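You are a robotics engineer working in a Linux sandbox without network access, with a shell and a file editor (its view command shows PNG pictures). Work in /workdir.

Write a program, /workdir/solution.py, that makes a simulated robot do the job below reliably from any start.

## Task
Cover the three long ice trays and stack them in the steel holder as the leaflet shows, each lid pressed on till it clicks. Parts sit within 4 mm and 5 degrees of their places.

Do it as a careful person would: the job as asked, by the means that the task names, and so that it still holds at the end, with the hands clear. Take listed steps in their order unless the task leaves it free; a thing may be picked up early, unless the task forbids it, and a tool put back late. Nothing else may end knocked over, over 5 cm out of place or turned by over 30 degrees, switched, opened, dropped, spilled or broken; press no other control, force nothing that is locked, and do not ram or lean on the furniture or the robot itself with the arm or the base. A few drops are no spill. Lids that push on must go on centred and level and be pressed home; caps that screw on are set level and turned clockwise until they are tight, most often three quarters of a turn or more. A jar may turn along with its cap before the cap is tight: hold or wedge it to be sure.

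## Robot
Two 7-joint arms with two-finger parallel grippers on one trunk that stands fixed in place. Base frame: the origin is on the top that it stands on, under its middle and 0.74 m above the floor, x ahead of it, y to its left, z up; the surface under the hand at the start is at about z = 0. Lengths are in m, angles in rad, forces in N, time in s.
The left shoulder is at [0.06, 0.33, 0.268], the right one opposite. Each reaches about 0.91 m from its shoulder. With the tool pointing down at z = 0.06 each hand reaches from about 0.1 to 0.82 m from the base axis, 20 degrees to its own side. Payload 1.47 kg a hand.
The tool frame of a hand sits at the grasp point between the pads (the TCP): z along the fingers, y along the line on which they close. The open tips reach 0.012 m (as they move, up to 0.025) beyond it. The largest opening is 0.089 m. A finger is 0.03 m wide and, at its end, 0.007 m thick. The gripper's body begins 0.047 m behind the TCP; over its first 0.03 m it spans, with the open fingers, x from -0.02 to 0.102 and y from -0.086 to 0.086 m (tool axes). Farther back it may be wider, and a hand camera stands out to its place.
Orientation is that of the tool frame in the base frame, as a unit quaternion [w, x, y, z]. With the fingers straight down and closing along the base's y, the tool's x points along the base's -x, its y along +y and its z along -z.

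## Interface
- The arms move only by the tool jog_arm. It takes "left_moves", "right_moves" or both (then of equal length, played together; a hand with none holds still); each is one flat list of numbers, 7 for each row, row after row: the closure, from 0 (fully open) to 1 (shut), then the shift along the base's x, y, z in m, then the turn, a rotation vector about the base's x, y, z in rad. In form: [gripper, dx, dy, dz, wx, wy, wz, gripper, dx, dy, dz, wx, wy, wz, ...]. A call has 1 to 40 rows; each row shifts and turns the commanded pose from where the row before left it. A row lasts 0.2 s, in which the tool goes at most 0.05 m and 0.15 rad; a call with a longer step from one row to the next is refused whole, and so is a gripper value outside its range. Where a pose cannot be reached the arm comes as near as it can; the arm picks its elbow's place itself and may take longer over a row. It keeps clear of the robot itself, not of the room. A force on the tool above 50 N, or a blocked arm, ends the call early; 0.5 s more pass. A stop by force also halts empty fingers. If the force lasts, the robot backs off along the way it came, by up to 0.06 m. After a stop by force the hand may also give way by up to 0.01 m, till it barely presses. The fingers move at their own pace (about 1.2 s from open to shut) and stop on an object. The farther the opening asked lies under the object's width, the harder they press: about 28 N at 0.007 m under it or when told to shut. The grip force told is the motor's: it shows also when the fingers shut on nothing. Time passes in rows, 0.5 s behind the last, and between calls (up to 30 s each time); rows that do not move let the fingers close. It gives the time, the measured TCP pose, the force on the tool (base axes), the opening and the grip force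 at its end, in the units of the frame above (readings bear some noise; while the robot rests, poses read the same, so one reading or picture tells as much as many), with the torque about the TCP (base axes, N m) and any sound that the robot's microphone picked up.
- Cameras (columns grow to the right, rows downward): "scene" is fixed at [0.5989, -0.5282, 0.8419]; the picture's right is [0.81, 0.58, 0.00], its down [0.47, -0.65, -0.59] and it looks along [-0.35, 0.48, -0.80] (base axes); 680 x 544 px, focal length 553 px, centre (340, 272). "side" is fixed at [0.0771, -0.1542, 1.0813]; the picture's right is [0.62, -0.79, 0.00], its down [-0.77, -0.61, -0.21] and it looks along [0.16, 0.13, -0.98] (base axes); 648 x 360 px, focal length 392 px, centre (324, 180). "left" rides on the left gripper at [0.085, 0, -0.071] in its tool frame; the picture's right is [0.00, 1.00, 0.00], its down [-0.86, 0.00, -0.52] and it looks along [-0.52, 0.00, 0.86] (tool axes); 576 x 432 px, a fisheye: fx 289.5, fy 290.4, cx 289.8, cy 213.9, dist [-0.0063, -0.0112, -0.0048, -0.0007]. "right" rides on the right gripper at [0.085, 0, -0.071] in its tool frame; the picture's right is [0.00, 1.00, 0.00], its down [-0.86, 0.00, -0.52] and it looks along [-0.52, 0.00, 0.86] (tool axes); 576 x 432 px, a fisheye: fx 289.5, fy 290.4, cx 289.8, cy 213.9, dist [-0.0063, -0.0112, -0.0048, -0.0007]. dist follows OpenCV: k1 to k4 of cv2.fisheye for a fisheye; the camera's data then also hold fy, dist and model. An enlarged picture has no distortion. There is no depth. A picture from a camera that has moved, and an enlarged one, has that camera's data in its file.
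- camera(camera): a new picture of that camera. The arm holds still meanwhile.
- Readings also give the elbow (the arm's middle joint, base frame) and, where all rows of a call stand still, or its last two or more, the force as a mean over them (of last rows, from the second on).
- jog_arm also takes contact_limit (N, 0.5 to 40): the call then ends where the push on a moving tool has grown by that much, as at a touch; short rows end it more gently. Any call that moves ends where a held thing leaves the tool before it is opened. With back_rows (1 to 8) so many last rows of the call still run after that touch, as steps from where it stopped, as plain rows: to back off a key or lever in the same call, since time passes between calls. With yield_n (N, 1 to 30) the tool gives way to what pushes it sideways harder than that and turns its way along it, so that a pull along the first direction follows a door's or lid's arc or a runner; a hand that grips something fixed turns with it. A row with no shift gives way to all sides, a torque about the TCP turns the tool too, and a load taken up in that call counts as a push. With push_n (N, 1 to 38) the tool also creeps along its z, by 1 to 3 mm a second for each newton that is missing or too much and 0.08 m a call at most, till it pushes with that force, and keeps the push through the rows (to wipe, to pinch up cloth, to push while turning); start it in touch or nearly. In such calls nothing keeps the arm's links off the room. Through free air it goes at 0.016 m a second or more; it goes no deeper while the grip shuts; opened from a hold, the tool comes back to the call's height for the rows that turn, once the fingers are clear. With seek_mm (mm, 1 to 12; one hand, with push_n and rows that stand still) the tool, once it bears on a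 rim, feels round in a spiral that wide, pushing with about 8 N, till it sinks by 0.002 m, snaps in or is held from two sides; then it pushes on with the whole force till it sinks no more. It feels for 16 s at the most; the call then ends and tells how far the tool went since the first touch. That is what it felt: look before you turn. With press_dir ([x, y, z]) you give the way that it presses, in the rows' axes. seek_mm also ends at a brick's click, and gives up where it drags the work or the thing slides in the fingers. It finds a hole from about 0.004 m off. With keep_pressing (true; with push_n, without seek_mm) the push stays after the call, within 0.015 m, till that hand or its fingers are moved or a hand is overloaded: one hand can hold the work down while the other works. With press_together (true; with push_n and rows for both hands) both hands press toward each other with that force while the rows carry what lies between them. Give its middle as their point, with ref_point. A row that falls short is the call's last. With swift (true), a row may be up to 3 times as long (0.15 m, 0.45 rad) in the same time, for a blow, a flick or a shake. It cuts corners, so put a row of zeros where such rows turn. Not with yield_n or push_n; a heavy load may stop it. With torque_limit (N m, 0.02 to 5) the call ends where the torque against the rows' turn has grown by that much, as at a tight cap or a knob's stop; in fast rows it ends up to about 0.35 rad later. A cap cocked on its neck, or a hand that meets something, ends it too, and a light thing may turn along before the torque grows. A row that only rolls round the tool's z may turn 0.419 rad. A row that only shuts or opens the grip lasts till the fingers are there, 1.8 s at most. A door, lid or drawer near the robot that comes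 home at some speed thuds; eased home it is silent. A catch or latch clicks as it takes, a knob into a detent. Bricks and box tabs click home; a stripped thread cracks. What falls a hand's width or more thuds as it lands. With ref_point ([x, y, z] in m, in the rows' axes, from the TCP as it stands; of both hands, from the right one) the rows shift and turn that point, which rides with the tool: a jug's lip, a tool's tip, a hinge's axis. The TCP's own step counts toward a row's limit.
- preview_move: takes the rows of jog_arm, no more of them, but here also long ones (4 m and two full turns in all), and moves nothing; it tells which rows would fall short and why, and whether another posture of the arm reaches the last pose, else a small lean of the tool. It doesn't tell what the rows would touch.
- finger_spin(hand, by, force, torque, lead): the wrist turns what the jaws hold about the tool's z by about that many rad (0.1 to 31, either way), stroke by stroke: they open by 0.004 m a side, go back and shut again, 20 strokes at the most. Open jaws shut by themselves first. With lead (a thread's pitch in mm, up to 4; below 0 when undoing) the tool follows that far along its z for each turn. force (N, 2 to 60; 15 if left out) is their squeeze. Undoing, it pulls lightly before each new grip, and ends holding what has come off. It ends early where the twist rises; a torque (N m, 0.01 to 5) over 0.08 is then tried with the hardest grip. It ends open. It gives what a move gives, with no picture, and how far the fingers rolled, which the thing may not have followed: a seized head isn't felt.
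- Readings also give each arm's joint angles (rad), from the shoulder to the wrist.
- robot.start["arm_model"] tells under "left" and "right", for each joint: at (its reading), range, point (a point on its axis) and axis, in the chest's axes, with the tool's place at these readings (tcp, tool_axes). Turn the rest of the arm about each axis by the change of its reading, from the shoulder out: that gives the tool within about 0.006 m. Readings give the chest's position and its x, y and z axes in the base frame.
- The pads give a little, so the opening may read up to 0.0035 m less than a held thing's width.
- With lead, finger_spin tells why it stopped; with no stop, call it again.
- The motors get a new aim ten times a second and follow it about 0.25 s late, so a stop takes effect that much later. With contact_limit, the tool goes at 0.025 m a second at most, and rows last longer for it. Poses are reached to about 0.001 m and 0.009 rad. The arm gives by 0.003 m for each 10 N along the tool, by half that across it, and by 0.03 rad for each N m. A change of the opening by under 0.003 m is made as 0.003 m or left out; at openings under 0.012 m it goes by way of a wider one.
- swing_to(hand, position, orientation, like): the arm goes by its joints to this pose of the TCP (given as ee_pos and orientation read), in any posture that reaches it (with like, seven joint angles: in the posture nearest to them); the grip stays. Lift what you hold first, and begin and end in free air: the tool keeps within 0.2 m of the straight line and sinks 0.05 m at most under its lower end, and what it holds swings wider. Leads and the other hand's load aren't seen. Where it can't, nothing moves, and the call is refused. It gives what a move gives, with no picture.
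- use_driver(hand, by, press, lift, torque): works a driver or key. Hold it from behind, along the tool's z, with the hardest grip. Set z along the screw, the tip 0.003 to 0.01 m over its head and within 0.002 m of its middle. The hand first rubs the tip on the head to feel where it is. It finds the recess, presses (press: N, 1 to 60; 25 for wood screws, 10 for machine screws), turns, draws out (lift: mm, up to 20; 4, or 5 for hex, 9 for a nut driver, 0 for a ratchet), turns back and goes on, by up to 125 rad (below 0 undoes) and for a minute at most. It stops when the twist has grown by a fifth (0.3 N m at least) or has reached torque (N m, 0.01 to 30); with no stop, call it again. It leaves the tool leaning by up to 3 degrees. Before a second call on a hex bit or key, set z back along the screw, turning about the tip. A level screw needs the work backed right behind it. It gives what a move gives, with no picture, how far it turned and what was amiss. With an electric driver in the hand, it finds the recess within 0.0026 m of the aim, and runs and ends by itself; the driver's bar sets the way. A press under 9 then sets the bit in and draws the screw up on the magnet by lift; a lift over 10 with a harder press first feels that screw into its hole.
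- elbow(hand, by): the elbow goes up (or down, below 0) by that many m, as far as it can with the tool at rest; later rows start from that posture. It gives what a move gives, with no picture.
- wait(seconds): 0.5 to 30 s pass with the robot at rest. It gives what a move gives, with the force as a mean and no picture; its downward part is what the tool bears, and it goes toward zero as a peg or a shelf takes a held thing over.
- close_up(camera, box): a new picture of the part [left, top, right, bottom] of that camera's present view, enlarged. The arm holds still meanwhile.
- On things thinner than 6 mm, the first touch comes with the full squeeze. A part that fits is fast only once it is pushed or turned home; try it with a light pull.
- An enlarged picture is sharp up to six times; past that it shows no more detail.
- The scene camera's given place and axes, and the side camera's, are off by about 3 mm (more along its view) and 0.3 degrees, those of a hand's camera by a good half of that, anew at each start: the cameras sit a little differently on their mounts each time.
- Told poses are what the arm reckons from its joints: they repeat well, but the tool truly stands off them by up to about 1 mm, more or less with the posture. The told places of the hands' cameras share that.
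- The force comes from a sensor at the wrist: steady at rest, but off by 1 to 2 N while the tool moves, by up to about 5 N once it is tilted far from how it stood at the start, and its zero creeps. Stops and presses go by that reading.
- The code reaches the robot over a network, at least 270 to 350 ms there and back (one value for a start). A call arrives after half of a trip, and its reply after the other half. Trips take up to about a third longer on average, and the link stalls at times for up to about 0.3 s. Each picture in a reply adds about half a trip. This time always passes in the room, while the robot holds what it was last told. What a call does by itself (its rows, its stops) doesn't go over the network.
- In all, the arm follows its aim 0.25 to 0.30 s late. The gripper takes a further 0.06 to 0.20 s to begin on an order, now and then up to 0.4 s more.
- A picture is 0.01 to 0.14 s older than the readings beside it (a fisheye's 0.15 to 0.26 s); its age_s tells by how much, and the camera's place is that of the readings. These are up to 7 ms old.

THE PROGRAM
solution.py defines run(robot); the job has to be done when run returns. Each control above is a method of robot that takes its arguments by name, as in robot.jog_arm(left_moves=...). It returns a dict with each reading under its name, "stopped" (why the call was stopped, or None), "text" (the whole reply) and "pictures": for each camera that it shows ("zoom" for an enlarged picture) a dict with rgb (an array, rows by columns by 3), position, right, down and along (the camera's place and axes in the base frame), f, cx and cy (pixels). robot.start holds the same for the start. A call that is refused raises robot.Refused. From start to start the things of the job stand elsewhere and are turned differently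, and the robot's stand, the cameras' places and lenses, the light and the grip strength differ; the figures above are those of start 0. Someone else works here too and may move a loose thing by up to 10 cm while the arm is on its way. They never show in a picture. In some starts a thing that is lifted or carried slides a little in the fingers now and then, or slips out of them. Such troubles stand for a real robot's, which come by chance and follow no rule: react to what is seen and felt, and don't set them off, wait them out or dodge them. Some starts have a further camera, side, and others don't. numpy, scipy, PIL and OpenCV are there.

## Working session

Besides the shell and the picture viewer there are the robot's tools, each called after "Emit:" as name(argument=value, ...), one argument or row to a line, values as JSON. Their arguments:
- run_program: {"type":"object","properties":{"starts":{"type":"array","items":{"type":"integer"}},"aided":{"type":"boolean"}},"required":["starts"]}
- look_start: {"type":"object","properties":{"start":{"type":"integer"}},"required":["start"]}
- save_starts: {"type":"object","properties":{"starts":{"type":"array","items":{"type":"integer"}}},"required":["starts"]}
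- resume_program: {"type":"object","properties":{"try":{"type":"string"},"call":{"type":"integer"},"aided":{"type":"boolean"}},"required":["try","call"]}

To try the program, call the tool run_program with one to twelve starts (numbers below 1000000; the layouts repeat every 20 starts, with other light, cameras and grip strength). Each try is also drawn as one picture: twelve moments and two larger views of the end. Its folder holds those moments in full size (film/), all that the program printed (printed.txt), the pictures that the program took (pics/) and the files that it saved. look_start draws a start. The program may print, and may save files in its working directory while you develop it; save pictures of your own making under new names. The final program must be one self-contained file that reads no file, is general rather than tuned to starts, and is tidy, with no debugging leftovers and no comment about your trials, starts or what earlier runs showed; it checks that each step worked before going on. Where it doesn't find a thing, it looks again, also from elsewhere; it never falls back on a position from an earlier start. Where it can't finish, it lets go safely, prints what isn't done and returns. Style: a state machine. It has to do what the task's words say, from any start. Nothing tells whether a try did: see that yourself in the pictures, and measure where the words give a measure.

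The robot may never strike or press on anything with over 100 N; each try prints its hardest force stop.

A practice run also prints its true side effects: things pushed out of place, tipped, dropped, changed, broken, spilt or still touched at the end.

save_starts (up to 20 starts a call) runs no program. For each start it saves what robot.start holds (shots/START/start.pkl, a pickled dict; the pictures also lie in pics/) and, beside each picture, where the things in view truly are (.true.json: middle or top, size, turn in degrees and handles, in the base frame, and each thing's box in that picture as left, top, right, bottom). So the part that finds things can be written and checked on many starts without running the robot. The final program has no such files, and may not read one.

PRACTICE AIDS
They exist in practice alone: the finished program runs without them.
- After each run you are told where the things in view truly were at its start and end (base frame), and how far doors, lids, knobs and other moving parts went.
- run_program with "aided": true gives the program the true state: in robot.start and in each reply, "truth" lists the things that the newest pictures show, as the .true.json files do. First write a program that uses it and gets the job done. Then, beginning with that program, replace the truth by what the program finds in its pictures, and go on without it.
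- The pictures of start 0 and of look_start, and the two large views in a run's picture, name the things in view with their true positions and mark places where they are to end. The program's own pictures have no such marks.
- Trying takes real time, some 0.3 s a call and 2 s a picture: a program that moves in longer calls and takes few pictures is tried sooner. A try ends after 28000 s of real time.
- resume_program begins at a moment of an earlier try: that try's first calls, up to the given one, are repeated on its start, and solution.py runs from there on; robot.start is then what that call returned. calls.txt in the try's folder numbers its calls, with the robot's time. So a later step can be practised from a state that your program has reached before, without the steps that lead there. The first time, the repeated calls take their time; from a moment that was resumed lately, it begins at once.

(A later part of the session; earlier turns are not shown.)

View /tmp/m.png

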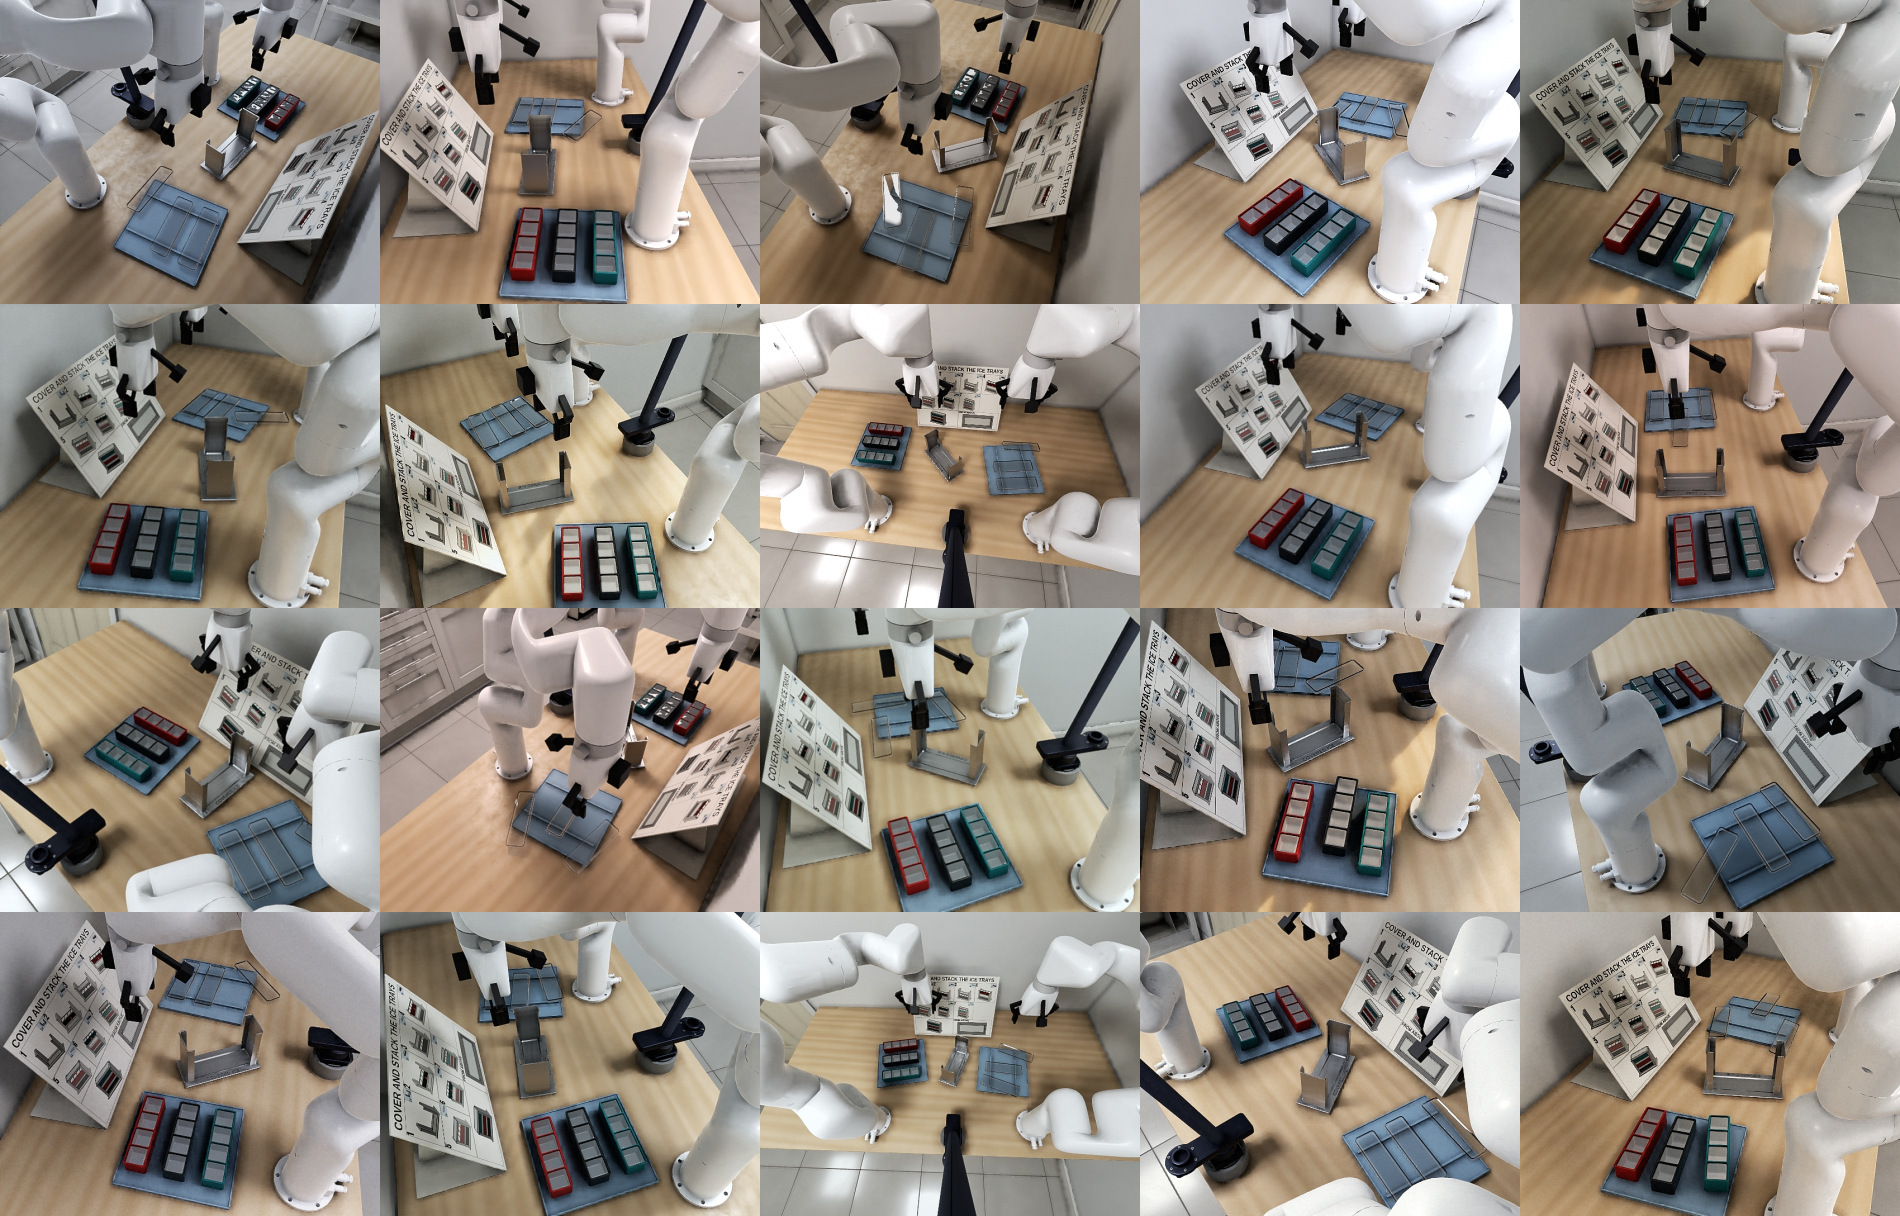

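```bash
cd /workdir && wc -l src/*.py dev/*.py && cat build.sh && cat src/a_geometry.py src/b_shapes.py
```

```text
  111 src/a_geometry.py
  195 src/b_shapes.py
  270 src/c_vision.py
  160 src/d_arm.py
  107 src/e_plan.py
  384 src/f_job.py
   43 dev/base.py
   51 dev/cal.py
   56 dev/dlib.py
   35 dev/ds.py
   22 dev/e1.py
   44 dev/e2.py
   45 dev/e3.py
   18 dev/e4.py
  128 dev/e5.py
   15 dev/e6.py
   17 dev/e7.py
    4 dev/ed.py
   14 dev/fs.py
   70 dev/hook.py
   23 dev/inject.py
   22 dev/rp.py
   21 dev/sv.py
   10 dev/x1.py
   18 dev/x2.py
   24 dev/x3.py
 1907 total
#!/bin/sh
cd /workdir && cat src/[a-f]_*.py "$@" > solution.py && python3 -c "import solution"
"""Cover three ice trays and stack them in the steel holder, in the leaflet's order."""
import itertools
from dataclasses import dataclass
from enum import Enum, auto

import cv2
import numpy as np
from scipy import ndimage
from scipy.spatial.transform import Rotation

# ------------------------------------------------------------------ geometry
# A pose is a 4 x 4 matrix. A part's frame is at its middle, x along it and z up;
# the holder's frame is under its middle, on the table.


def shift(x=0.0, y=0.0, z=0.0):
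    pose = np.eye(4)
    pose[:3, 3] = x, y, z
    return pose


def turn(x=0.0, y=0.0, z=0.0):
    pose = np.eye(4)
    pose[:3, :3] = Rotation.from_rotvec([x, y, z]).as_matrix()
    return pose


def flat(x, y, z, yaw):
    return shift(x, y, z) @ turn(z=yaw)


def inverse(pose):
    return np.linalg.inv(pose)


def apply(pose, points):
    return np.asarray(points) @ pose[:3, :3].T + pose[:3, 3]


def rotation_vector(pose):
    return Rotation.from_matrix(pose[:3, :3]).as_rotvec()


def yaw_of(pose):
    """Heading of a part, or of a hand, judged by its y axis."""
    return np.arctan2(-pose[0, 1], pose[1, 1])


def tilt_of(pose):
    return np.arccos(np.clip(pose[2, 2], -1, 1))


def wrap(angle, period=2 * np.pi):
    return (angle + period / 2) % period - period / 2


def distance(a, b):
    return np.linalg.norm(a[:3, 3] - b[:3, 3])


def unit(vectors):
    return vectors / np.maximum(np.linalg.norm(vectors, axis=-1, keepdims=True), 1e-9)


HALF_TURN = turn(z=np.pi)
FINGERS_DOWN = turn(y=np.pi)
CORNERS = np.array(list(itertools.product((-1, 1), repeat=3)))


@dataclass
class Box:
    pose: np.ndarray
    half: np.ndarray

    @staticmethod
    def between(low, high):
        low, high = np.array(low), np.array(high)
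        return Box(shift(*(low + high) / 2), np.abs(high - low) / 2)

    def corners(self):
        return apply(self.pose, CORNERS * self.half)

    def hides(self, eye, points):
        """Which of the points lie in or behind the box, seen from eye."""
        into = inverse(self.pose)
        start = apply(into, eye)
        rays = apply(into, points) - start + 1e-12
        a, b = (-self.half - start) / rays, (self.half - start) / rays
        enter, leave = np.minimum(a, b).max(-1), np.maximum(a, b).min(-1)
        return (enter < leave) & (enter < 1) & (leave > 0)


def placed(pose, boxes):
    return [Box(pose @ box.pose, box.half) for box in boxes]


def clearance(boxes, others):
    """Least gap between two sets of boxes along their separating axes; below 0 they overlap."""
    if not boxes or not others:
        return np.inf
    pairs = list(itertools.product(boxes, others))
    poses = np.array([[a.pose, b.pose] for a, b in pairs])
    halves = np.array([[*a.half, *b.half] for a, b in pairs])
    own = poses[..., :3, :3].transpose(0, 1, 3, 2).reshape(-1, 6, 3)
    crossed = np.cross(own[:, :3, None], own[:, None, 3:]).reshape(-1, 9, 3)
    axes = np.concatenate([own, unit(crossed + 1e-7)], axis=1)
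    apart = np.abs(np.einsum("pak,pk->pa", axes, poses[:, 0, :3, 3] - poses[:, 1, :3, 3]))
    spans = np.einsum("paj,pj->pa", np.abs(np.einsum("pak,pjk->paj", axes, own)), halves)
    return (apart - spans).max(1).min()


# ------------------------------------------------------------------ shapes

FULL_GAP = 0.089
CAMERA = shift(0.085, 0, -0.071)
LENS = turn(y=-0.543) @ turn(z=np.pi / 2)


def tip_reach(gap):
    """How far the fingertips reach beyond the TCP at this opening."""
    return np.interp(gap, [0.0, 0.022, 0.048, 0.065, 0.076, 0.089],
                     [0.0243, 0.0254, 0.0232, 0.0202, 0.0171, 0.0122])


def hand_boxes(gap):
    """The hand in its tool frame: the two fingertips first, then all the rest."""
    tip, inner = tip_reach(gap), gap / 2
    sided = [((-0.0155, inner, tip - 0.012), (0.0155, inner + 0.007, tip)),
             ((-0.016, inner, tip - 0.052), (0.016, inner + 0.016, tip - 0.012)),
             ((-0.016, 0.02, -0.08), (0.016, inner + 0.032, tip - 0.05)),
             ((-0.01, 0.04, -0.08), (0.01, 0.058 + 0.32 * gap, tip - 0.062))]
    boxes = [Box.between(np.multiply(low, (1, side, 1)), np.multiply(high, (1, side, 1)))
             for low, high in sided for side in (1, -1)]
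    return boxes + [Box.between((-0.03, -0.053, -0.066), (0.024, 0.053, -0.047)),
                    Box.between((-0.038, -0.053, -0.15), (0.036, 0.053, -0.066)),
                    Box.between((-0.055, -0.055, -0.26), (0.055, 0.055, -0.15)),
                    Box.between((-0.061, -0.02, -0.118), (-0.037, 0.02, -0.079)),
                    Box(shift(0.093, 0, -0.0815) @ LENS, np.full(3, 0.0125))]


# A short piece of an edge: its middle, half its run, the way out of the material, and which
# side of the thing it belongs to. It shows while the face with the normal `front` is turned
# to the camera and the face with the normal `back` is turned away.
EDGE = np.dtype([("middle", float, 3), ("run", float, 3), ("out", float, 3),
                 ("front", float, 3), ("back", float, 3), ("side", int)])
UP = np.array([0.0, 0.0, 1.0])
ANY = np.zeros(3)
SIDES = np.array([[1.0, 0, 0], [0, 1, 0], [-1, 0, 0], [0, -1, 0]])


def line(start, end, out, front=ANY, back=ANY, side=0, piece=0.016):
    start, end = np.array(start), np.array(end)
    count = max(1, round(np.linalg.norm(end - start) / piece))
    run = (end - start) / (2 * count)
    return [(start + (2 * i + 1) * run, run, out, front, back, side) for i in range(count)]


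def block_edges(top, foot, rounding, middle_x=0.0, hollow=False, piece=0.016):
    """Outline of a block, or of a hollow, with top and foot as (half length, half width, z)."""
    edges = []
    for side, normal in enumerate(SIDES):
        along = np.cross(UP, normal)
        run = along * (np.abs(along) @ top - rounding)
        high, low = ((normal + UP) * level + (middle_x, 0, 0) for level in (top, foot))
        out = -normal if hollow else normal
        wall = unit(np.cross(along, high - low)) * (-1 if hollow else 1)
        edges += line(high - run, high + run, out + UP, UP, wall, side, piece)
        edges += line(low - run, low + run, out, wall, -UP, side, piece)
    return edges


def level_outline(half_x, half_y, z, rounding=0.005, middle_x=0.0):
    """A level rectangle that shows from all sides."""
    edges, half = [], np.array([half_x, half_y, 0])
    for side, normal in enumerate(SIDES):
        along = np.cross(UP, normal)
        middle, run = normal * half + (middle_x, 0, z), along * (np.abs(along) @ half - rounding)
        edges += line(middle - run, middle + run, normal, side=side, piece=0.014)
    return np.array(edges, EDGE)


def across(strips):
    return ndimage.gaussian_filter1d(strips, 0.8, axis=1, order=1)


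def saturate(strength, half):
    return strength ** 2 / (strength ** 2 + half ** 2)


def crests(strength, width=5):
    """Keep only the tops of the humps of each row."""
    return (strength / (ndimage.maximum_filter1d(strength, width, axis=1) + 1e-6)) ** 2


def colour_step(strips, scale):
    """Edge likelihood along strips of log colour that run outward: any sharp change."""
    strength = np.linalg.norm(across(strips), axis=2)
    return saturate(strength, 0.05) * crests(strength)


def dark_step(strips, scale):
    """The same where the inside is darker in some colour, as the trays and the fingers are."""
    strength = np.linalg.norm(np.maximum(across(np.exp(strips / 2)), 0), axis=2)
    return saturate(strength, 0.3) * crests(strength)


def dark_line(strips, scale):
    """The same for the thin dark band that the rim of a clear lid shows as."""
    grey = ndimage.gaussian_filter1d(strips.mean(2), 0.5, axis=1)
    depth = ndimage.grey_closing(grey, size=(1, 2 * round(0.002 * scale) + 3)) - grey
    strength = ndimage.gaussian_filter1d(depth, 0.0005 * scale, axis=1)
    return saturate(strength, 0.1) * crests(strength, 2 * round(0.0015 * scale) + 3)


@dataclass(eq=False)
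class Shape:
    edges: np.ndarray
    boxes: list
    likelihood: object

    @property
    def half(self):
        return self.boxes[0].half


CELLS = (-0.063, -0.021, 0.021, 0.063)


def tray_shape(width=0.048):
    """Each cell counts as a side of its own, so that a fit that is a cell off scores low."""
    edges = [(*edge[:-1], 0) for edge in block_edges((0.086, width / 2, 0.02), (0.086, width / 2, -0.0175), 0.007)]
    for number, x in enumerate(CELLS, 1):
        cell = block_edges((0.0198, width * 0.43, 0.02), (0.0192, width * 0.402, 0.0175), 0.005, x, hollow=True)
        edges += [(*edge[:-1], number) for edge in cell]
    return Shape(np.array(edges, EDGE), [Box(shift(), np.array([0.086, width / 2, 0.02]))], dark_step)


def lid_shape(width=0.053, from_afar=False):
    """A lid is soft: between the fingers it is as narrow as their gap.

    Its rim does not show at a glancing view, nor, from afar, straight from above.
    """
    inset = np.interp(width, [0.031, 0.053], [0.0017, 0.0006])
    rim = level_outline(0.0873, width / 2 - inset, 0.0046, 0.006)
    rim["middle"][rim["side"] % 2 == 0, 2] = 0.006
    rim["front"] = rim["out"] + 1.6 * UP
    if from_afar:
        outside = rim.copy()
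        outside["front"], rim["back"] = rim["out"] - 0.16 * UP, rim["out"] + 0.08 * UP
        rim = np.concatenate([rim, outside])
    return Shape(rim, [Box(shift(), np.array([0.0885, width / 2, 0.0065]))], dark_line)


def holder_shape():
    edges = block_edges((0.102, 0.045, 0.008), (0.102, 0.045, 0.0), 0.002)
    boxes = [Box.between((-0.102, -0.045, 0), (0.102, 0.045, 0.008))]
    for end in (1, -1):
        ahead = np.array([end, 0, 0])
        boxes += [Box.between((end * 0.09, -0.0305, 0), (end * 0.0925, 0.0305, 0.126)),
                  Box.between((end * 0.0925, -0.0305, 0.126), (end * 0.096, 0.0305, 0.13))]
        for x in (0.0937, 0.0962):
            edges += line((end * x, -0.029, 0.13), (end * x, 0.029, 0.13), ahead, side=5 + end)
        for flank in (1, -1):
            mirror, aside = np.array([end, flank, 1]), np.array([0, flank, 0])
            boxes += [Box.between(mirror * (0.076, 0.028, 0), mirror * (0.09, 0.0305, 0.126)),
                      Box.between(mirror * (0.076, 0.0305, 0.126), mirror * (0.09, 0.034, 0.13))]
            for y in (0.0317, 0.0342):
                edges += line(mirror * (0.077, y, 0.13), mirror * (0.089, y, 0.13), aside, side=5, piece=0.006)
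            for x, y, first, second in ((0.076, 0.028, -ahead, -aside), (0.076, 0.0305, -ahead, aside),
                                        (0.0925, 0.0305, ahead, aside)):
                for front, back in ((first, second), (second, first)):
                    edges += line(mirror * (x, y, 0.02), mirror * (x, y, 0.12), first + second,
                                  front, back, 5, 0.025)
    return Shape(np.array(edges, EDGE), boxes, colour_step)


def board_shape(rails):
    edges = block_edges((0.12, 0.125, 0.01), (0.12, 0.125, 0.0), 0.003, piece=0.03)
    boxes = [Box.between((-0.12, -0.125, 0), (0.12, 0.125, 0.008))]
    for side in (1, -1):
        boxes += [Box.between((side * 0.114, -0.125, 0), (side * 0.12, 0.125, 0.011)),
                  Box.between((-0.12, side * 0.119, 0), (0.12, side * 0.125, 0.011))]
        if rails:
            boxes.append(Box.between((side * 0.057, -0.116, 0), (side * 0.063, 0.116, 0.015)))
            for x in (0.057, 0.063):
                edges += line((side * x, -0.11, 0.015), (side * x, 0.11, 0.015), SIDES[0], side=4, piece=0.03)
    return Shape(np.array(edges, EDGE), boxes, colour_step)


def fingers_shape():
    """The outline of the open fingers, in the tool's axes but from the hand camera's place."""
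    edges = []
    for flank in (1, -1):
        lines = [((0.01, 0.0444, 0.0093), (-0.01, 0.0444, 0.0093), (0, -1, 0)),
                 ((-0.0143, 0.0444, 0.005), (-0.0143, 0.0444, -0.024), (0, -1, 0)),
                 ((0.015, 0.048, 0.0095), (0.015, 0.051, 0.0095), (1, 0, 0)),
                 ((0.015, 0.0521, 0.008), (0.015, 0.0521, 0.0), (0, 1, 0))]
        for start, end, out in np.multiply(lines, (1, flank, 1)):
            edges += line(*apply(inverse(CAMERA), [start, end]), out, side=len(edges), piece=0.002)
    return Shape(np.array(edges, EDGE), [], dark_step)


TRAY, LID, HOLDER, FINGERS = tray_shape(), lid_shape(from_afar=True), holder_shape(), fingers_shape()
TRAY_BOARD, LID_BOARD = board_shape(rails=False), board_shape(rails=True)
```

```bash
cd /workdir && cat src/c_vision.py
```

```text
# ------------------------------------------------------------------ vision


@dataclass(eq=False)
class Thing:
    shape: Shape
    pose: np.ndarray
    score: float = 0.0
    name: str = ""

    def boxes(self):
        return placed(self.pose, self.shape.boxes)


class View:
    """An enlarged picture; `correction` takes its camera from the told pose to the true one."""

    def __init__(self, picture, correction, in_the_way):
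        self.rgb = picture["rgb"]
        self.log = np.log(self.rgb.astype(np.float32) + 12)
        self.focal = picture["f"]
        self.centre = np.array([picture["cx"], picture["cy"]]) - 0.5
        told = shift(*picture["position"])
        told[:3, :3] = np.transpose([picture["right"], picture["down"], picture["along"]])
        self.pose = correction @ told
        self.in_the_way = in_the_way

    def project(self, points):
        local = apply(inverse(self.pose), points)
        return self.centre + self.focal * local[..., :2] / np.maximum(local[..., 2:], 1e-3)

    def shows(self, points, boxes=()):
        pixels = self.project(points)
        shown = ((pixels > 5) & (pixels < np.array(self.rgb.shape[1::-1]) - 6)).all(-1)
        for box in (*self.in_the_way, *boxes):
            if shown.any():
                shown[shown] = ~box.hides(self.pose[:3, 3], points[shown])
        return shown

    def sample(self, pixels):
        return cv2.remap(self.log, pixels.astype(np.float32), None, cv2.INTER_LINEAR,
                         borderMode=cv2.BORDER_REPLICATE)


class Probes:
    """For each piece of edge in view, how likely the edge is at each offset across it."""

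    def __init__(self, shape, pose, views, reach, boxes=()):
        self.offsets = np.linspace(-reach, reach, 81)
        own = [Box(pose @ box.pose, box.half - 0.0008) for box in shape.boxes if len(shape.boxes) > 1]
        found = [self._probe(shape, pose, view, [*own, *boxes]) for view in views]
        self.view_index = np.repeat(np.arange(len(views)), [len(each[0]) for each in found])
        self.points, self.normals, self.sides, self.profiles = map(np.concatenate, zip(*found))

    def _probe(self, shape, pose, view, boxes):
        eye = view.pose[:3, 3]
        to_eye = unit(apply(inverse(pose), eye) - shape.edges["middle"])
        facing = {name: (shape.edges[name] * to_eye).sum(1) for name in ("front", "back", "run")}
        edges = shape.edges[(facing["front"] >= 0) & (facing["back"] <= 0)
                            & (np.abs(facing["run"]) < 0.97 * np.linalg.norm(shape.edges["run"], axis=1))]
        for end in (1, -1):
            edges = edges[view.shows(apply(pose, edges["middle"] + end * edges["run"]), boxes)]
        points = apply(pose, edges["middle"])
        runs, outs = edges["run"] @ pose[:3, :3].T, edges["out"] @ pose[:3, :3].T
        normals = unit(np.cross(runs, points - eye))
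        normals *= np.where((normals * outs).sum(1) < 0, -1, 1)[:, None]
        if not len(edges):
            return points, normals, edges["side"], np.zeros((0, len(self.offsets)))
        pixels = view.project(points)
        along = view.project(points + runs) - pixels
        outward = unit(along[:, ::-1] * (1, -1))
        scales = ((view.project(points + 1e-4 * normals) - pixels) * outward).sum(1) / 1e-4
        outward, scales = outward * np.sign(scales)[:, None], np.abs(scales)
        count = int(self.offsets[-1] * scales.max()) + 20
        steps = np.arange(-count, count + 1)
        strip = pixels[:, None] + steps[:, None] * outward[:, None]
        strips = np.mean([view.sample(strip + t * along[:, None]) for t in np.linspace(-0.8, 0.8, 11)], axis=0)
        likely = shape.likelihood(strips, np.median(scales))
        profiles = [np.interp(self.offsets * scale, steps, row) for scale, row in zip(scales, likely)]
        return points, normals, edges["side"], np.array(profiles)

    def slopes(self, frame):
        """How each offset changes with a small shift and turn in that frame."""
        normals = self.normals @ frame[:3, :3]
        return np.hstack([normals, np.cross(apply(inverse(frame), self.points), normals)])

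    def support(self, offsets, slack):
        """The likelihood of each piece near the given offsets."""
        step = self.offsets[1] - self.offsets[0]
        near = np.arange(-int(2 * slack / step) - 1, int(2 * slack / step) + 2) * step
        widened = ndimage.grey_dilation(np.log(self.profiles + 1e-3), structure=[-0.5 * (near / slack) ** 2])
        widened = np.pad(np.exp(widened), ((0, 0), (1, 1)))
        index = np.clip((offsets - self.offsets[0]) / step + 1.5, 0, len(self.offsets) + 1).astype(int)
        return widened[np.arange(len(widened)), index]

    def best_move(self, slopes, spread):
        """Search widely for the move that puts most pieces on edges."""
        weights = np.bincount(self.sides)[self.sides] ** -0.5

        def ranked(moves, slack):
            worth = self.support(moves @ slopes.T, slack) @ weights / weights.sum()
            return moves[np.argsort(0.002 * ((moves / spread) ** 2).sum(1) - worth)]

        random, slack = np.random.default_rng(0), 0.12 * self.offsets[-1]
        moves = ranked(random.normal(size=(1500, 6)) * spread, slack)[:30]
        moves = ranked(np.tile(moves, (30, 1)) + 0.3 * random.normal(size=(900, 6)) * spread, slack)
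        slacks = np.geomspace(slack, 0.0006, 4)
        return ranked(np.array([self.settle(slopes, move, 0, spread, slacks) for move in moves[:30:3]]), 0.0005)[0]

    def settle(self, slopes, move, expected, spread, slacks):
        """Least squares onto the nearest likely edges, from `move` on."""
        for slack in slacks:
            pull = self.profiles ** 2 * np.exp(-0.5 * ((self.offsets - (slopes @ move)[:, None]) / slack) ** 2)
            targets = pull @ self.offsets / (pull.sum(1) + 1e-12)
            weighted = slopes.T * pull.max(1) / 0.0007 ** 2
            move = np.linalg.solve(weighted @ slopes + np.diag(spread ** -2.0),
                                   weighted @ targets + expected / spread ** 2)
        return move

    def score(self, slack=0.001):
        """From 0 to 1: how well the edges show, the weakest side counting for half."""
        support = self.support(np.zeros(len(self.sides)), slack)
        sides = [support[self.sides == side].mean() for side in np.flatnonzero(np.bincount(self.sides) > 1)]
        return (support.mean() + min(sides)) / 2 if len(sides) > 2 else support.mean() / 2


def moved(move):
    return shift(*move[:3]) @ turn(*move[3:])


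def move_between(a, b):
    relative = inverse(a) @ b
    return np.concatenate([relative[:3, 3], rotation_vector(relative)])


def fit(shape, guess, views, spread, reach, boxes=()):
    """Fit a shape's edges to the views; spread is the guess's doubt in its six freedoms."""
    pose, spread = guess, np.maximum(spread, 1e-6)
    for span, wide in ((reach, True), (min(reach, 0.006), True), (0.003, False)):
        probes = Probes(shape, pose, views, span, boxes)
        if len(probes.sides) < 8:
            return Thing(shape, pose)
        slopes, expected = probes.slopes(pose), move_between(pose, guess)
        move = probes.best_move(slopes, spread * span / reach) if wide else np.zeros(6)
        slacks = np.geomspace(0.001, 0.0006, 8)
        pose = pose @ moved(probes.settle(slopes, move, expected, spread, slacks))
    probes = Probes(shape, pose, views, 0.003, boxes)
    return Thing(shape, pose, probes.score() if len(probes.sides) >= 8 else 0.0)


class EdgeMap:
    """The lines that the views show in a level plane, on a grid over an area of the table."""
    CELL = 0.003

    def __init__(self, views, area, z, contrast):
        (x0, y0), (x1, y1) = area
        rows, columns = round((x1 - x0) / self.CELL), round((y1 - y0) / self.CELL)
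        cells = np.indices((rows, columns, 1)).transpose(1, 2, 3, 0)[:, :, 0]
        self.points = cells * self.CELL + (x0, y0, z)
        self.seen, self.layers = np.zeros((rows, columns), np.float32), []
        for view in views:
            shown = view.shows(self.points)
            if shown.sum() < 100:
                continue
            window = ndimage.find_objects(shown.astype(int))[0]
            pixels = cv2.resize(view.project(self.points[window]), None, fx=3, fy=3)
            plane = cv2.GaussianBlur(view.sample(pixels), None, 0.6)
            plane -= cv2.GaussianBlur(plane, None, 4)
            gx, gy = np.gradient(plane, axis=(0, 1))
            tensor = np.dstack([(gx * gx - gy * gy).sum(2), (2 * gx * gy).sum(2), (gx * gx + gy * gy).sum(2)])
            tensor = cv2.GaussianBlur(tensor, None, 2)[1::3, 1::3] * shown[window][..., None]
            self.layers.append((window, *np.moveaxis(tensor[..., :2] / (tensor[..., 2:] + contrast ** 2), 2, 0)))
            self.seen += shown

    def lines(self, heading):
        total = np.zeros_like(self.seen)
        cosine, sine = np.float32([np.cos(2 * heading), np.sin(2 * heading)])
        for window, straight, slanted in self.layers:
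            match = np.maximum(-cosine * straight - sine * slanted, 0)
            total[window] += match * match * match
        return total / np.maximum(self.seen, 1)


def search(views, area, outline, count, contrast, yaws=np.arange(0, np.pi, np.pi / 60)):
    """The likeliest level poses (at z = 0) of an outline of level edges within an area."""
    heights = outline["middle"][:, 2].round(3)
    maps = {z: EdgeMap(views, area, z, contrast) for z in set(heights)}
    points = maps[heights[0]].points
    size = points.shape[1::-1]
    worth = []
    for yaw in yaws:
        lines = {(z, quarter): maps[z].lines(yaw + quarter * np.pi / 2) for z in maps for quarter in (0, 1)}
        sides = {}
        for edge, z, cell in zip(outline, heights, apply(turn(z=yaw), outline["middle"]) / EdgeMap.CELL):
            layer = lines[z, int(abs(edge["run"][1]) > abs(edge["run"][0]))]
            slide = np.array([[1, 0, -cell[1]], [0, 1, -cell[0]]])
            sides.setdefault(edge["side"], []).append(cv2.warpAffine(layer, slide, size, flags=cv2.INTER_NEAREST))
        worth.append(np.mean([np.sqrt(np.mean(side, axis=0)) for side in sides.values()], axis=0))
    worth = np.array(worth)
    peaks = np.argwhere((worth == ndimage.maximum_filter(worth, 7, mode="wrap")) & (worth > 0.15))
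    peaks = peaks[np.argsort(-worth[tuple(peaks.T)])[:count]]
    return [flat(*points[row, column, :2], 0, yaws[k]) for k, row, column in peaks]


LEVEL = np.array([0.005, 0.005, 0.0005, 0, 0, 0.04])
LOOSE = np.array([0.005, 0.005, 0.004, 0.1, 0.06, 0.04])
HUES = {"black tray": -0.05, "red tray": 1.2, "teal tray": -0.8}


def best_apart(things, count, taken=()):
    """The best fits that overlap neither one another nor the boxes that are taken."""
    kept = []
    for thing in sorted(things, key=lambda each: -each.score):
        core = Box(thing.pose, thing.shape.half - (0.005, 0.005, 0.003))
        if len(kept) < count and clearance([core], [*taken, *boxes_of(kept)]) > 0:
            kept.append(thing)
    return kept


def boxes_of(things):
    return [box for thing in things for box in thing.boxes()]


def find_holder(views, area, shape):
    outline = np.concatenate([level_outline(0.102, 0.045, 0.006), shape.edges[shape.edges["middle"][:, 2] > 0.129]])
    fits = [fit(shape, guess, views, LEVEL, 0.012) for guess in search(views, area, outline, 4, 0.03)]
    return best_apart(fits, 1)


def find_boards(views, area, boxes):
    guesses = search(views, area, level_outline(0.118, 0.123, 0.008), 6, 0.03, np.arange(0.8, 2.35, 0.05))
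    boards = []
    for shape in (LID_BOARD, TRAY_BOARD):
        fits = [fit(shape, guess, views, LEVEL, 0.012, boxes) for guess in guesses
                if all(distance(guess, board.pose) > 0.22 for board in boards)]
        boards += best_apart(fits, 1)
    return boards


def fit_tray(guess, views, boxes):
    """A small tilt does not show for certain, so such a tray is taken to stand level."""
    tray = fit(TRAY, guess, views, LOOSE, 0.012, boxes)
    if tray.score > 0.35 and tilt_of(tray.pose) < 0.11:
        level = flat(*tray.pose[:3, 3], yaw_of(tray.pose))
        tray.pose = fit(TRAY, level, views, np.array([0.002, 0.002, 0.002, 0, 0, 0.02]), 0.004, boxes).pose
    return tray


def find_trays(views, area, z, boxes):
    outline = np.concatenate([level_outline(0.0205, 0.0215, z + 0.019, middle_x=x) for x in CELLS])
    trays = [fit_tray(guess @ shift(z=z), views, boxes) for guess in search(views, area, outline, 12, 0.1)]
    for tray in trays:
        hue = hue_of(tray, views, boxes)
        tray.name = min(HUES, key=lambda name: abs(HUES[name] - hue))
    return trays


def hue_of(tray, views, boxes):
    """How much redder than grey a tray's rim is."""
    rim = apply(tray.pose, level_outline(0.0845, 0.0222, 0.0195)["middle"])
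    colours = np.concatenate([view.sample(view.project(rim)[None])[0, view.shows(rim, boxes)] for view in views])
    return np.median(colours @ (1, -0.5, -0.5)) if len(colours) else 0.0


def find_lids(views, area, z, boxes):
    lids = [fit(LID, guess @ shift(z=z), views, LOOSE, 0.014, boxes)
            for guess in search(views, area, level_outline(0.087, 0.026, z + 0.005), 20, 0.04)]
    for lid in lids:
        lid.name = "lid"
    return lids
```

```bash
cd /workdir && cat src/d_arm.py src/e_plan.py
```

```text
# ------------------------------------------------------------------ arms

TRAVEL_HEIGHT = 0.2
MID_TWIST = 2.9


class Trouble(Exception):
    """A step did not go as planned."""


def at_height(pose, z):
    return shift(z=z - pose[2, 3]) @ pose


class Arm:
    def __init__(self, robot, name):
        self.robot, self.name = robot, name
        self.side = 1 if name == "left" else -1
        self.foot = np.array([0.06, self.side * 0.33, 0.0])
        self.reply = robot.start
        self.closure = 0.0
        self.mount = np.eye(4)
        self.load = None         # the kind of part between the fingers
        self.heard_click = False

    def read(self, key):
        return np.array(self.reply[f"{self.name}_{key}"])

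    @property
    def pose(self):
        w, *xyz = self.read("orientation")
        return shift(*self.read("ee_pos")) @ turn(*Rotation.from_quat([*xyz, w]).as_rotvec())

    @property
    def gap(self):
        return float(self.read("finger_gap"))

    def to_polar(self, pose, twist_near=MID_TWIST):
        """A pose as bearing and distance from the arm's foot, height, wrist twist and lean."""
        x, y, z = pose[:3, 3] - self.foot
        bearing, yaw = np.arctan2(y, x), yaw_of(pose)
        twist = twist_near + wrap(self.side * (yaw - bearing) - twist_near)
        return np.array([bearing, np.hypot(x, y), z, twist, *rotation_vector(turn(z=-yaw) @ pose @ FINGERS_DOWN)])

    def from_polar(self, polar):
        bearing, radius, z, twist, *lean = polar
        return flat(*self.foot, bearing) @ flat(radius, 0, z, self.side * twist) @ turn(*lean) @ FINGERS_DOWN

    def strain(self, pose):
        """0 for a comfortable pose, 1 where the wrist is at the end of its twist or too near the foot."""
        _, radius, _, twist = self.to_polar(pose @ shift(z=-0.2))[:4]
        return max(0.0, (abs(twist - MID_TWIST) - 1.7) / 0.8, (0.22 - radius) / 0.045)

    def rows(self, targets, step, swing=0.14):
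        """Rows that lead through the targets, on arcs round the arm's foot."""
        knots = [self.to_polar(self.pose, self.read("joint angles")[6] + MID_TWIST), *map(self.to_polar, targets)]
        poses = [self.pose]
        for start, end in zip(knots, knots[1:]):
            bearing, radius, z, twist, *lean = end - start
            length = np.linalg.norm([bearing * max(start[1], end[1]), radius, z])
            angle = abs(bearing + self.side * twist) + np.linalg.norm(lean)
            count = int(max(length / step, angle / swing)) + 1
            poses += [self.from_polar(polar) for polar in np.linspace(start, end, count + 1)[1:]]
        return np.array([[self.closure, *(b - a)[:3, 3], *rotation_vector(b @ inverse(a))]
                         for a, b in zip(poses, poses[1:])])

    def can_follow(self, targets):
        rows = self.rows(targets, step=0.15, swing=0.6)
        try:
            reply = self.robot.preview_move(**{f"{self.name}_moves": rows.ravel().tolist()})
        except self.robot.Refused:
            return False
        return "every row is in reach" in reply["text"]

    def jog(self, rows, **options):
        """Play rows; tells whether a touch, or something shifting in the fingers, stopped them."""
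        for first in range(0, len(rows), 40):
            moves = np.ravel(rows[first:first + 40]).tolist()
            self.reply = self.robot.jog_arm(**{f"{self.name}_moves": moves}, **options)
            self.heard_click |= any(sound in str(self.reply.get("heard")) for sound in ("snap", "click"))
            if self.load and not self.holds(self.load):
                raise Trouble("the part slipped out of the fingers")
            stopped = self.reply["stopped"]
            if stopped and not any(harmless in stopped for harmless in ("as much as was asked", "left the tool")):
                raise Trouble(f"the {self.name} arm was {stopped}")
            if stopped:
                return True
        return False

    def stay(self, count, **options):
        return self.jog([[self.closure, 0, 0, 0, 0, 0, 0]] * count, **options)

    def move(self, *targets, step=0.04, within=0.004):
        for target in targets:
            for _ in range(4):
                self.jog(self.rows([target], step))
                miss = np.linalg.norm(move_between(self.pose, target) * (1, 1, 1, 0.09, 0.09, 0.09))
                if miss < within:
                    break
            if miss > 0.008:
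                raise Trouble(f"the {self.name} arm fell short")

    def touch(self, target, force, step=0.005, tries=2):
        """Go towards the target till something resists, and does so again; tells whether anything did."""
        for attempt in range(tries):
            before = self.pose
            if not self.jog(self.rows([target], step), contact_limit=force):
                return False
            if attempt and distance(before, self.pose) < 0.001:
                break
            step = min(step, 0.0015)
        return True

    def grip(self, gap):
        self.load, self.closure = None, 1 - gap / FULL_GAP
        if self.stay(2):
            self.stay(4)

    def holds(self, kind):
        return kind.held_gap - 0.006 < self.gap < kind.width + 0.004 and self.read("grasp_force") > 0.6

    def rise(self, step=0.02):
        if self.pose[2, 3] < TRAVEL_HEIGHT - 0.005:
            self.move(at_height(self.pose, TRAVEL_HEIGHT), step=step)

    def viewpoint(self, x, y, z, lean):
        """The tool's pose with its camera at that place on this arm's side, looking outward."""
        return flat(x, self.side * y, z, self.side * np.pi / 2) @ FINGERS_DOWN @ turn(y=lean) @ inverse(CAMERA)

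    def park(self):
        place = self.viewpoint(0.3, 0.42, 0.36, 0.4)
        if distance(self.pose, place) > 0.01:
            self.rise()
            self.move(place)

    def look(self, points):
        """An enlarged view of these points from the hand's fisheye camera."""
        lens, tool = self.robot.start["pictures"][self.name], self.pose
        local = apply(inverse(tool @ CAMERA @ LENS), points)
        aside = np.linalg.norm(local[:, :2], axis=1, keepdims=True)
        pixels = (lens["cx"], lens["cy"]) + lens["f"] * np.arctan2(aside, local[:, 2:]) * unit(local[:, :2])
        size = np.array(lens["rgb"].shape[1::-1])
        low = np.clip(pixels.min(0), 0, size - 60)
        high = np.clip(pixels.max(0), low + 60, size)
        reply = self.robot.close_up(camera=self.name, box=[int(value) for value in (*low, *high)])
        hand = [Box(box.pose, box.half + 0.001) for box in placed(tool, hand_boxes(self.gap)[:-1])]
        return View(reply["pictures"]["zoom"], tool @ self.mount @ inverse(tool), hand)

    def calibrate(self):
        """Find how the camera sits on the hand, from where it sees the open fingers."""
        self.mount = np.eye(4)
        camera = self.pose @ CAMERA
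        view = self.look(Box(self.pose, np.array([0.016, 0.062, 0.015])).corners())
        view.in_the_way = []
        fingers = fit(FINGERS, camera, [view], np.array([0.002] * 3 + [0.003] * 3), 0.008)
        if fingers.score > 0.7:
            self.mount = CAMERA @ inverse(fingers.pose) @ self.pose
        return fingers.score > 0.7


# ------------------------------------------------------------------ planning


@dataclass(frozen=True)
class Kind:
    """How one kind of part is handled."""
    shape: object      # its shape, given its width
    width: float
    squeeze: float     # the opening to ask for
    held_gap: float    # the opening that results
    lean: float        # the preferred lean of the hand along the part
    depths: tuple      # heights of the fingertips over its middle, best first


TRAYS = Kind(tray_shape, 0.048, 0.0, 0.046, 0.2, (-0.012, -0.005))
LIDS = Kind(lid_shape, 0.053, 0.038, 0.0385, 0.0, (-0.011, -0.009, -0.007, -0.005, -0.003, -0.001))
OFFSETS = (0.0, 0.014, -0.014, 0.03, -0.03, 0.045, -0.045, 0.06, -0.06)
LEANS = (0.0, 0.1, 0.2, 0.35, 0.5, -0.15, -0.3, -0.45)
OPENINGS = (0.021, 0.014, 0.008)
STAND_OFF = shift(z=-0.07)


@dataclass
class Grasp:
    arm: Arm
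    part: Thing
    hold: np.ndarray   # the tool's pose in the part's frame
    opening: float
    direct: bool       # whether the part can go into the holder when held so


def holds(kind):
    """Ways to hold a part across its width, each with its cost."""
    for flip, offset, lean, depth in itertools.product((shift(), HALF_TURN), OFFSETS, LEANS, kind.depths):
        tips = flip @ shift(offset, 0, depth + 0.013 * abs(np.sin(lean)))
        hold = tips @ FINGERS_DOWN @ turn(y=lean) @ shift(z=-tip_reach(kind.held_gap))
        cost = (offset / 0.025) ** 2 + abs(lean - kind.lean) / 0.12 + (depth - kind.depths[0]) / 0.002
        yield cost + 1.5 * (lean < 0) + 3 * (offset > 0.02), hold


def free_opening(tool, kind, obstacles):
    """The widest opening with which the hand can come to this pose and shut, or None."""
    if clearance(placed(tool, hand_boxes(kind.held_gap)), obstacles) < 0.001:
        return None
    for spare in OPENINGS:
        hand = hand_boxes(kind.width + spare)
        if all(clearance(placed(tool @ shift(z=-back), hand), obstacles) > 0.002 for back in (0, 0.03, 0.06)):
            return kind.width + spare
    return None


def way_to_put(arm, place, hold, kind, obstacles, margin=0.0):
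    """The tool's pose that puts a part, held so, in a place, either way round; or None."""
    hand = hand_boxes(kind.width + OPENINGS[1])
    for tool in sorted((place @ flip @ hold for flip in (shift(), HALF_TURN)), key=arm.strain):
        if arm.strain(tool) < 1.2 and clearance(placed(tool, hand), obstacles) > margin:
            return tool
    return None


def plan_grasp(arms, parts, kind, things, holder, seat, avoid):
    """The cheapest grasp of any of the parts that is clear and in reach, or None."""
    options = []
    for arm, part, (cost, hold) in itertools.product(arms, parts, holds(kind)):
        tool = part.pose @ hold
        if arm.strain(tool) < 1 and arm.side * tool[1, 3] > -0.2:
            tried = sum(distance(tool, pose) < 0.01 for pose in avoid)
            far = np.linalg.norm(tool[:3, 3] - arm.foot) > 0.5
            options.append((cost + 3 * arm.strain(tool) + 4 * tried + 6 * far + 3 * tilt_of(part.pose),
                            arm, part, hold))
    options.sort(key=lambda option: option[0])
    for direct in (True, False):
        previews = 0
        for _, arm, part, hold in options:
            tool = part.pose @ hold
            put = way_to_put(arm, seat, hold, kind, holder.boxes(), 0.005) if direct else tool
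            if put is None or arm.strain(put) > 1:
                continue
            opening = free_opening(tool, kind, boxes_of(thing for thing in things if thing is not part))
            if opening is None:
                continue
            above = at_height(tool @ STAND_OFF, max(TRAVEL_HEIGHT, tool[2, 3] + 0.07))
            if arm.can_follow([above, tool @ STAND_OFF, tool, at_height(tool, TRAVEL_HEIGHT),
                               at_height(put, TRAVEL_HEIGHT), put]):
                return Grasp(arm, part, hold, opening, direct)
            previews += 1
            if previews == 25:
                break
    return None


def free_spot(arm, hold, kind, things, boards):
    """The tool's pose that lays the held part on level, open ground where it is easy to take."""
    obstacles, half = boxes_of(things), kind.shape().half
    places = [board.pose @ shift(y=y, z=max(box.corners()[:, 2].max() for box in board.shape.boxes[::3]))
              for board in boards for y in np.arange(-0.08, 0.081, 0.01)]
    places += [flat(x, y, 0, yaw) for x in np.arange(0.24, 0.37, 0.02) for y in np.arange(-0.3, 0.31, 0.02)
               for yaw in np.arange(4) * np.pi / 4]
    for ground in sorted(places, key=lambda place: distance(place, shift(0.34, arm.side * 0.27))):
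        place = ground @ shift(z=half[2])
        if clearance([Box(place, half + (0.008, 0.01, -0.002))], obstacles) > 0:
            tool = way_to_put(arm, place, hold, kind, obstacles, 0.002)
            if tool is not None and arm.can_follow([at_height(tool, TRAVEL_HEIGHT), tool]):
                return tool
    return None
```

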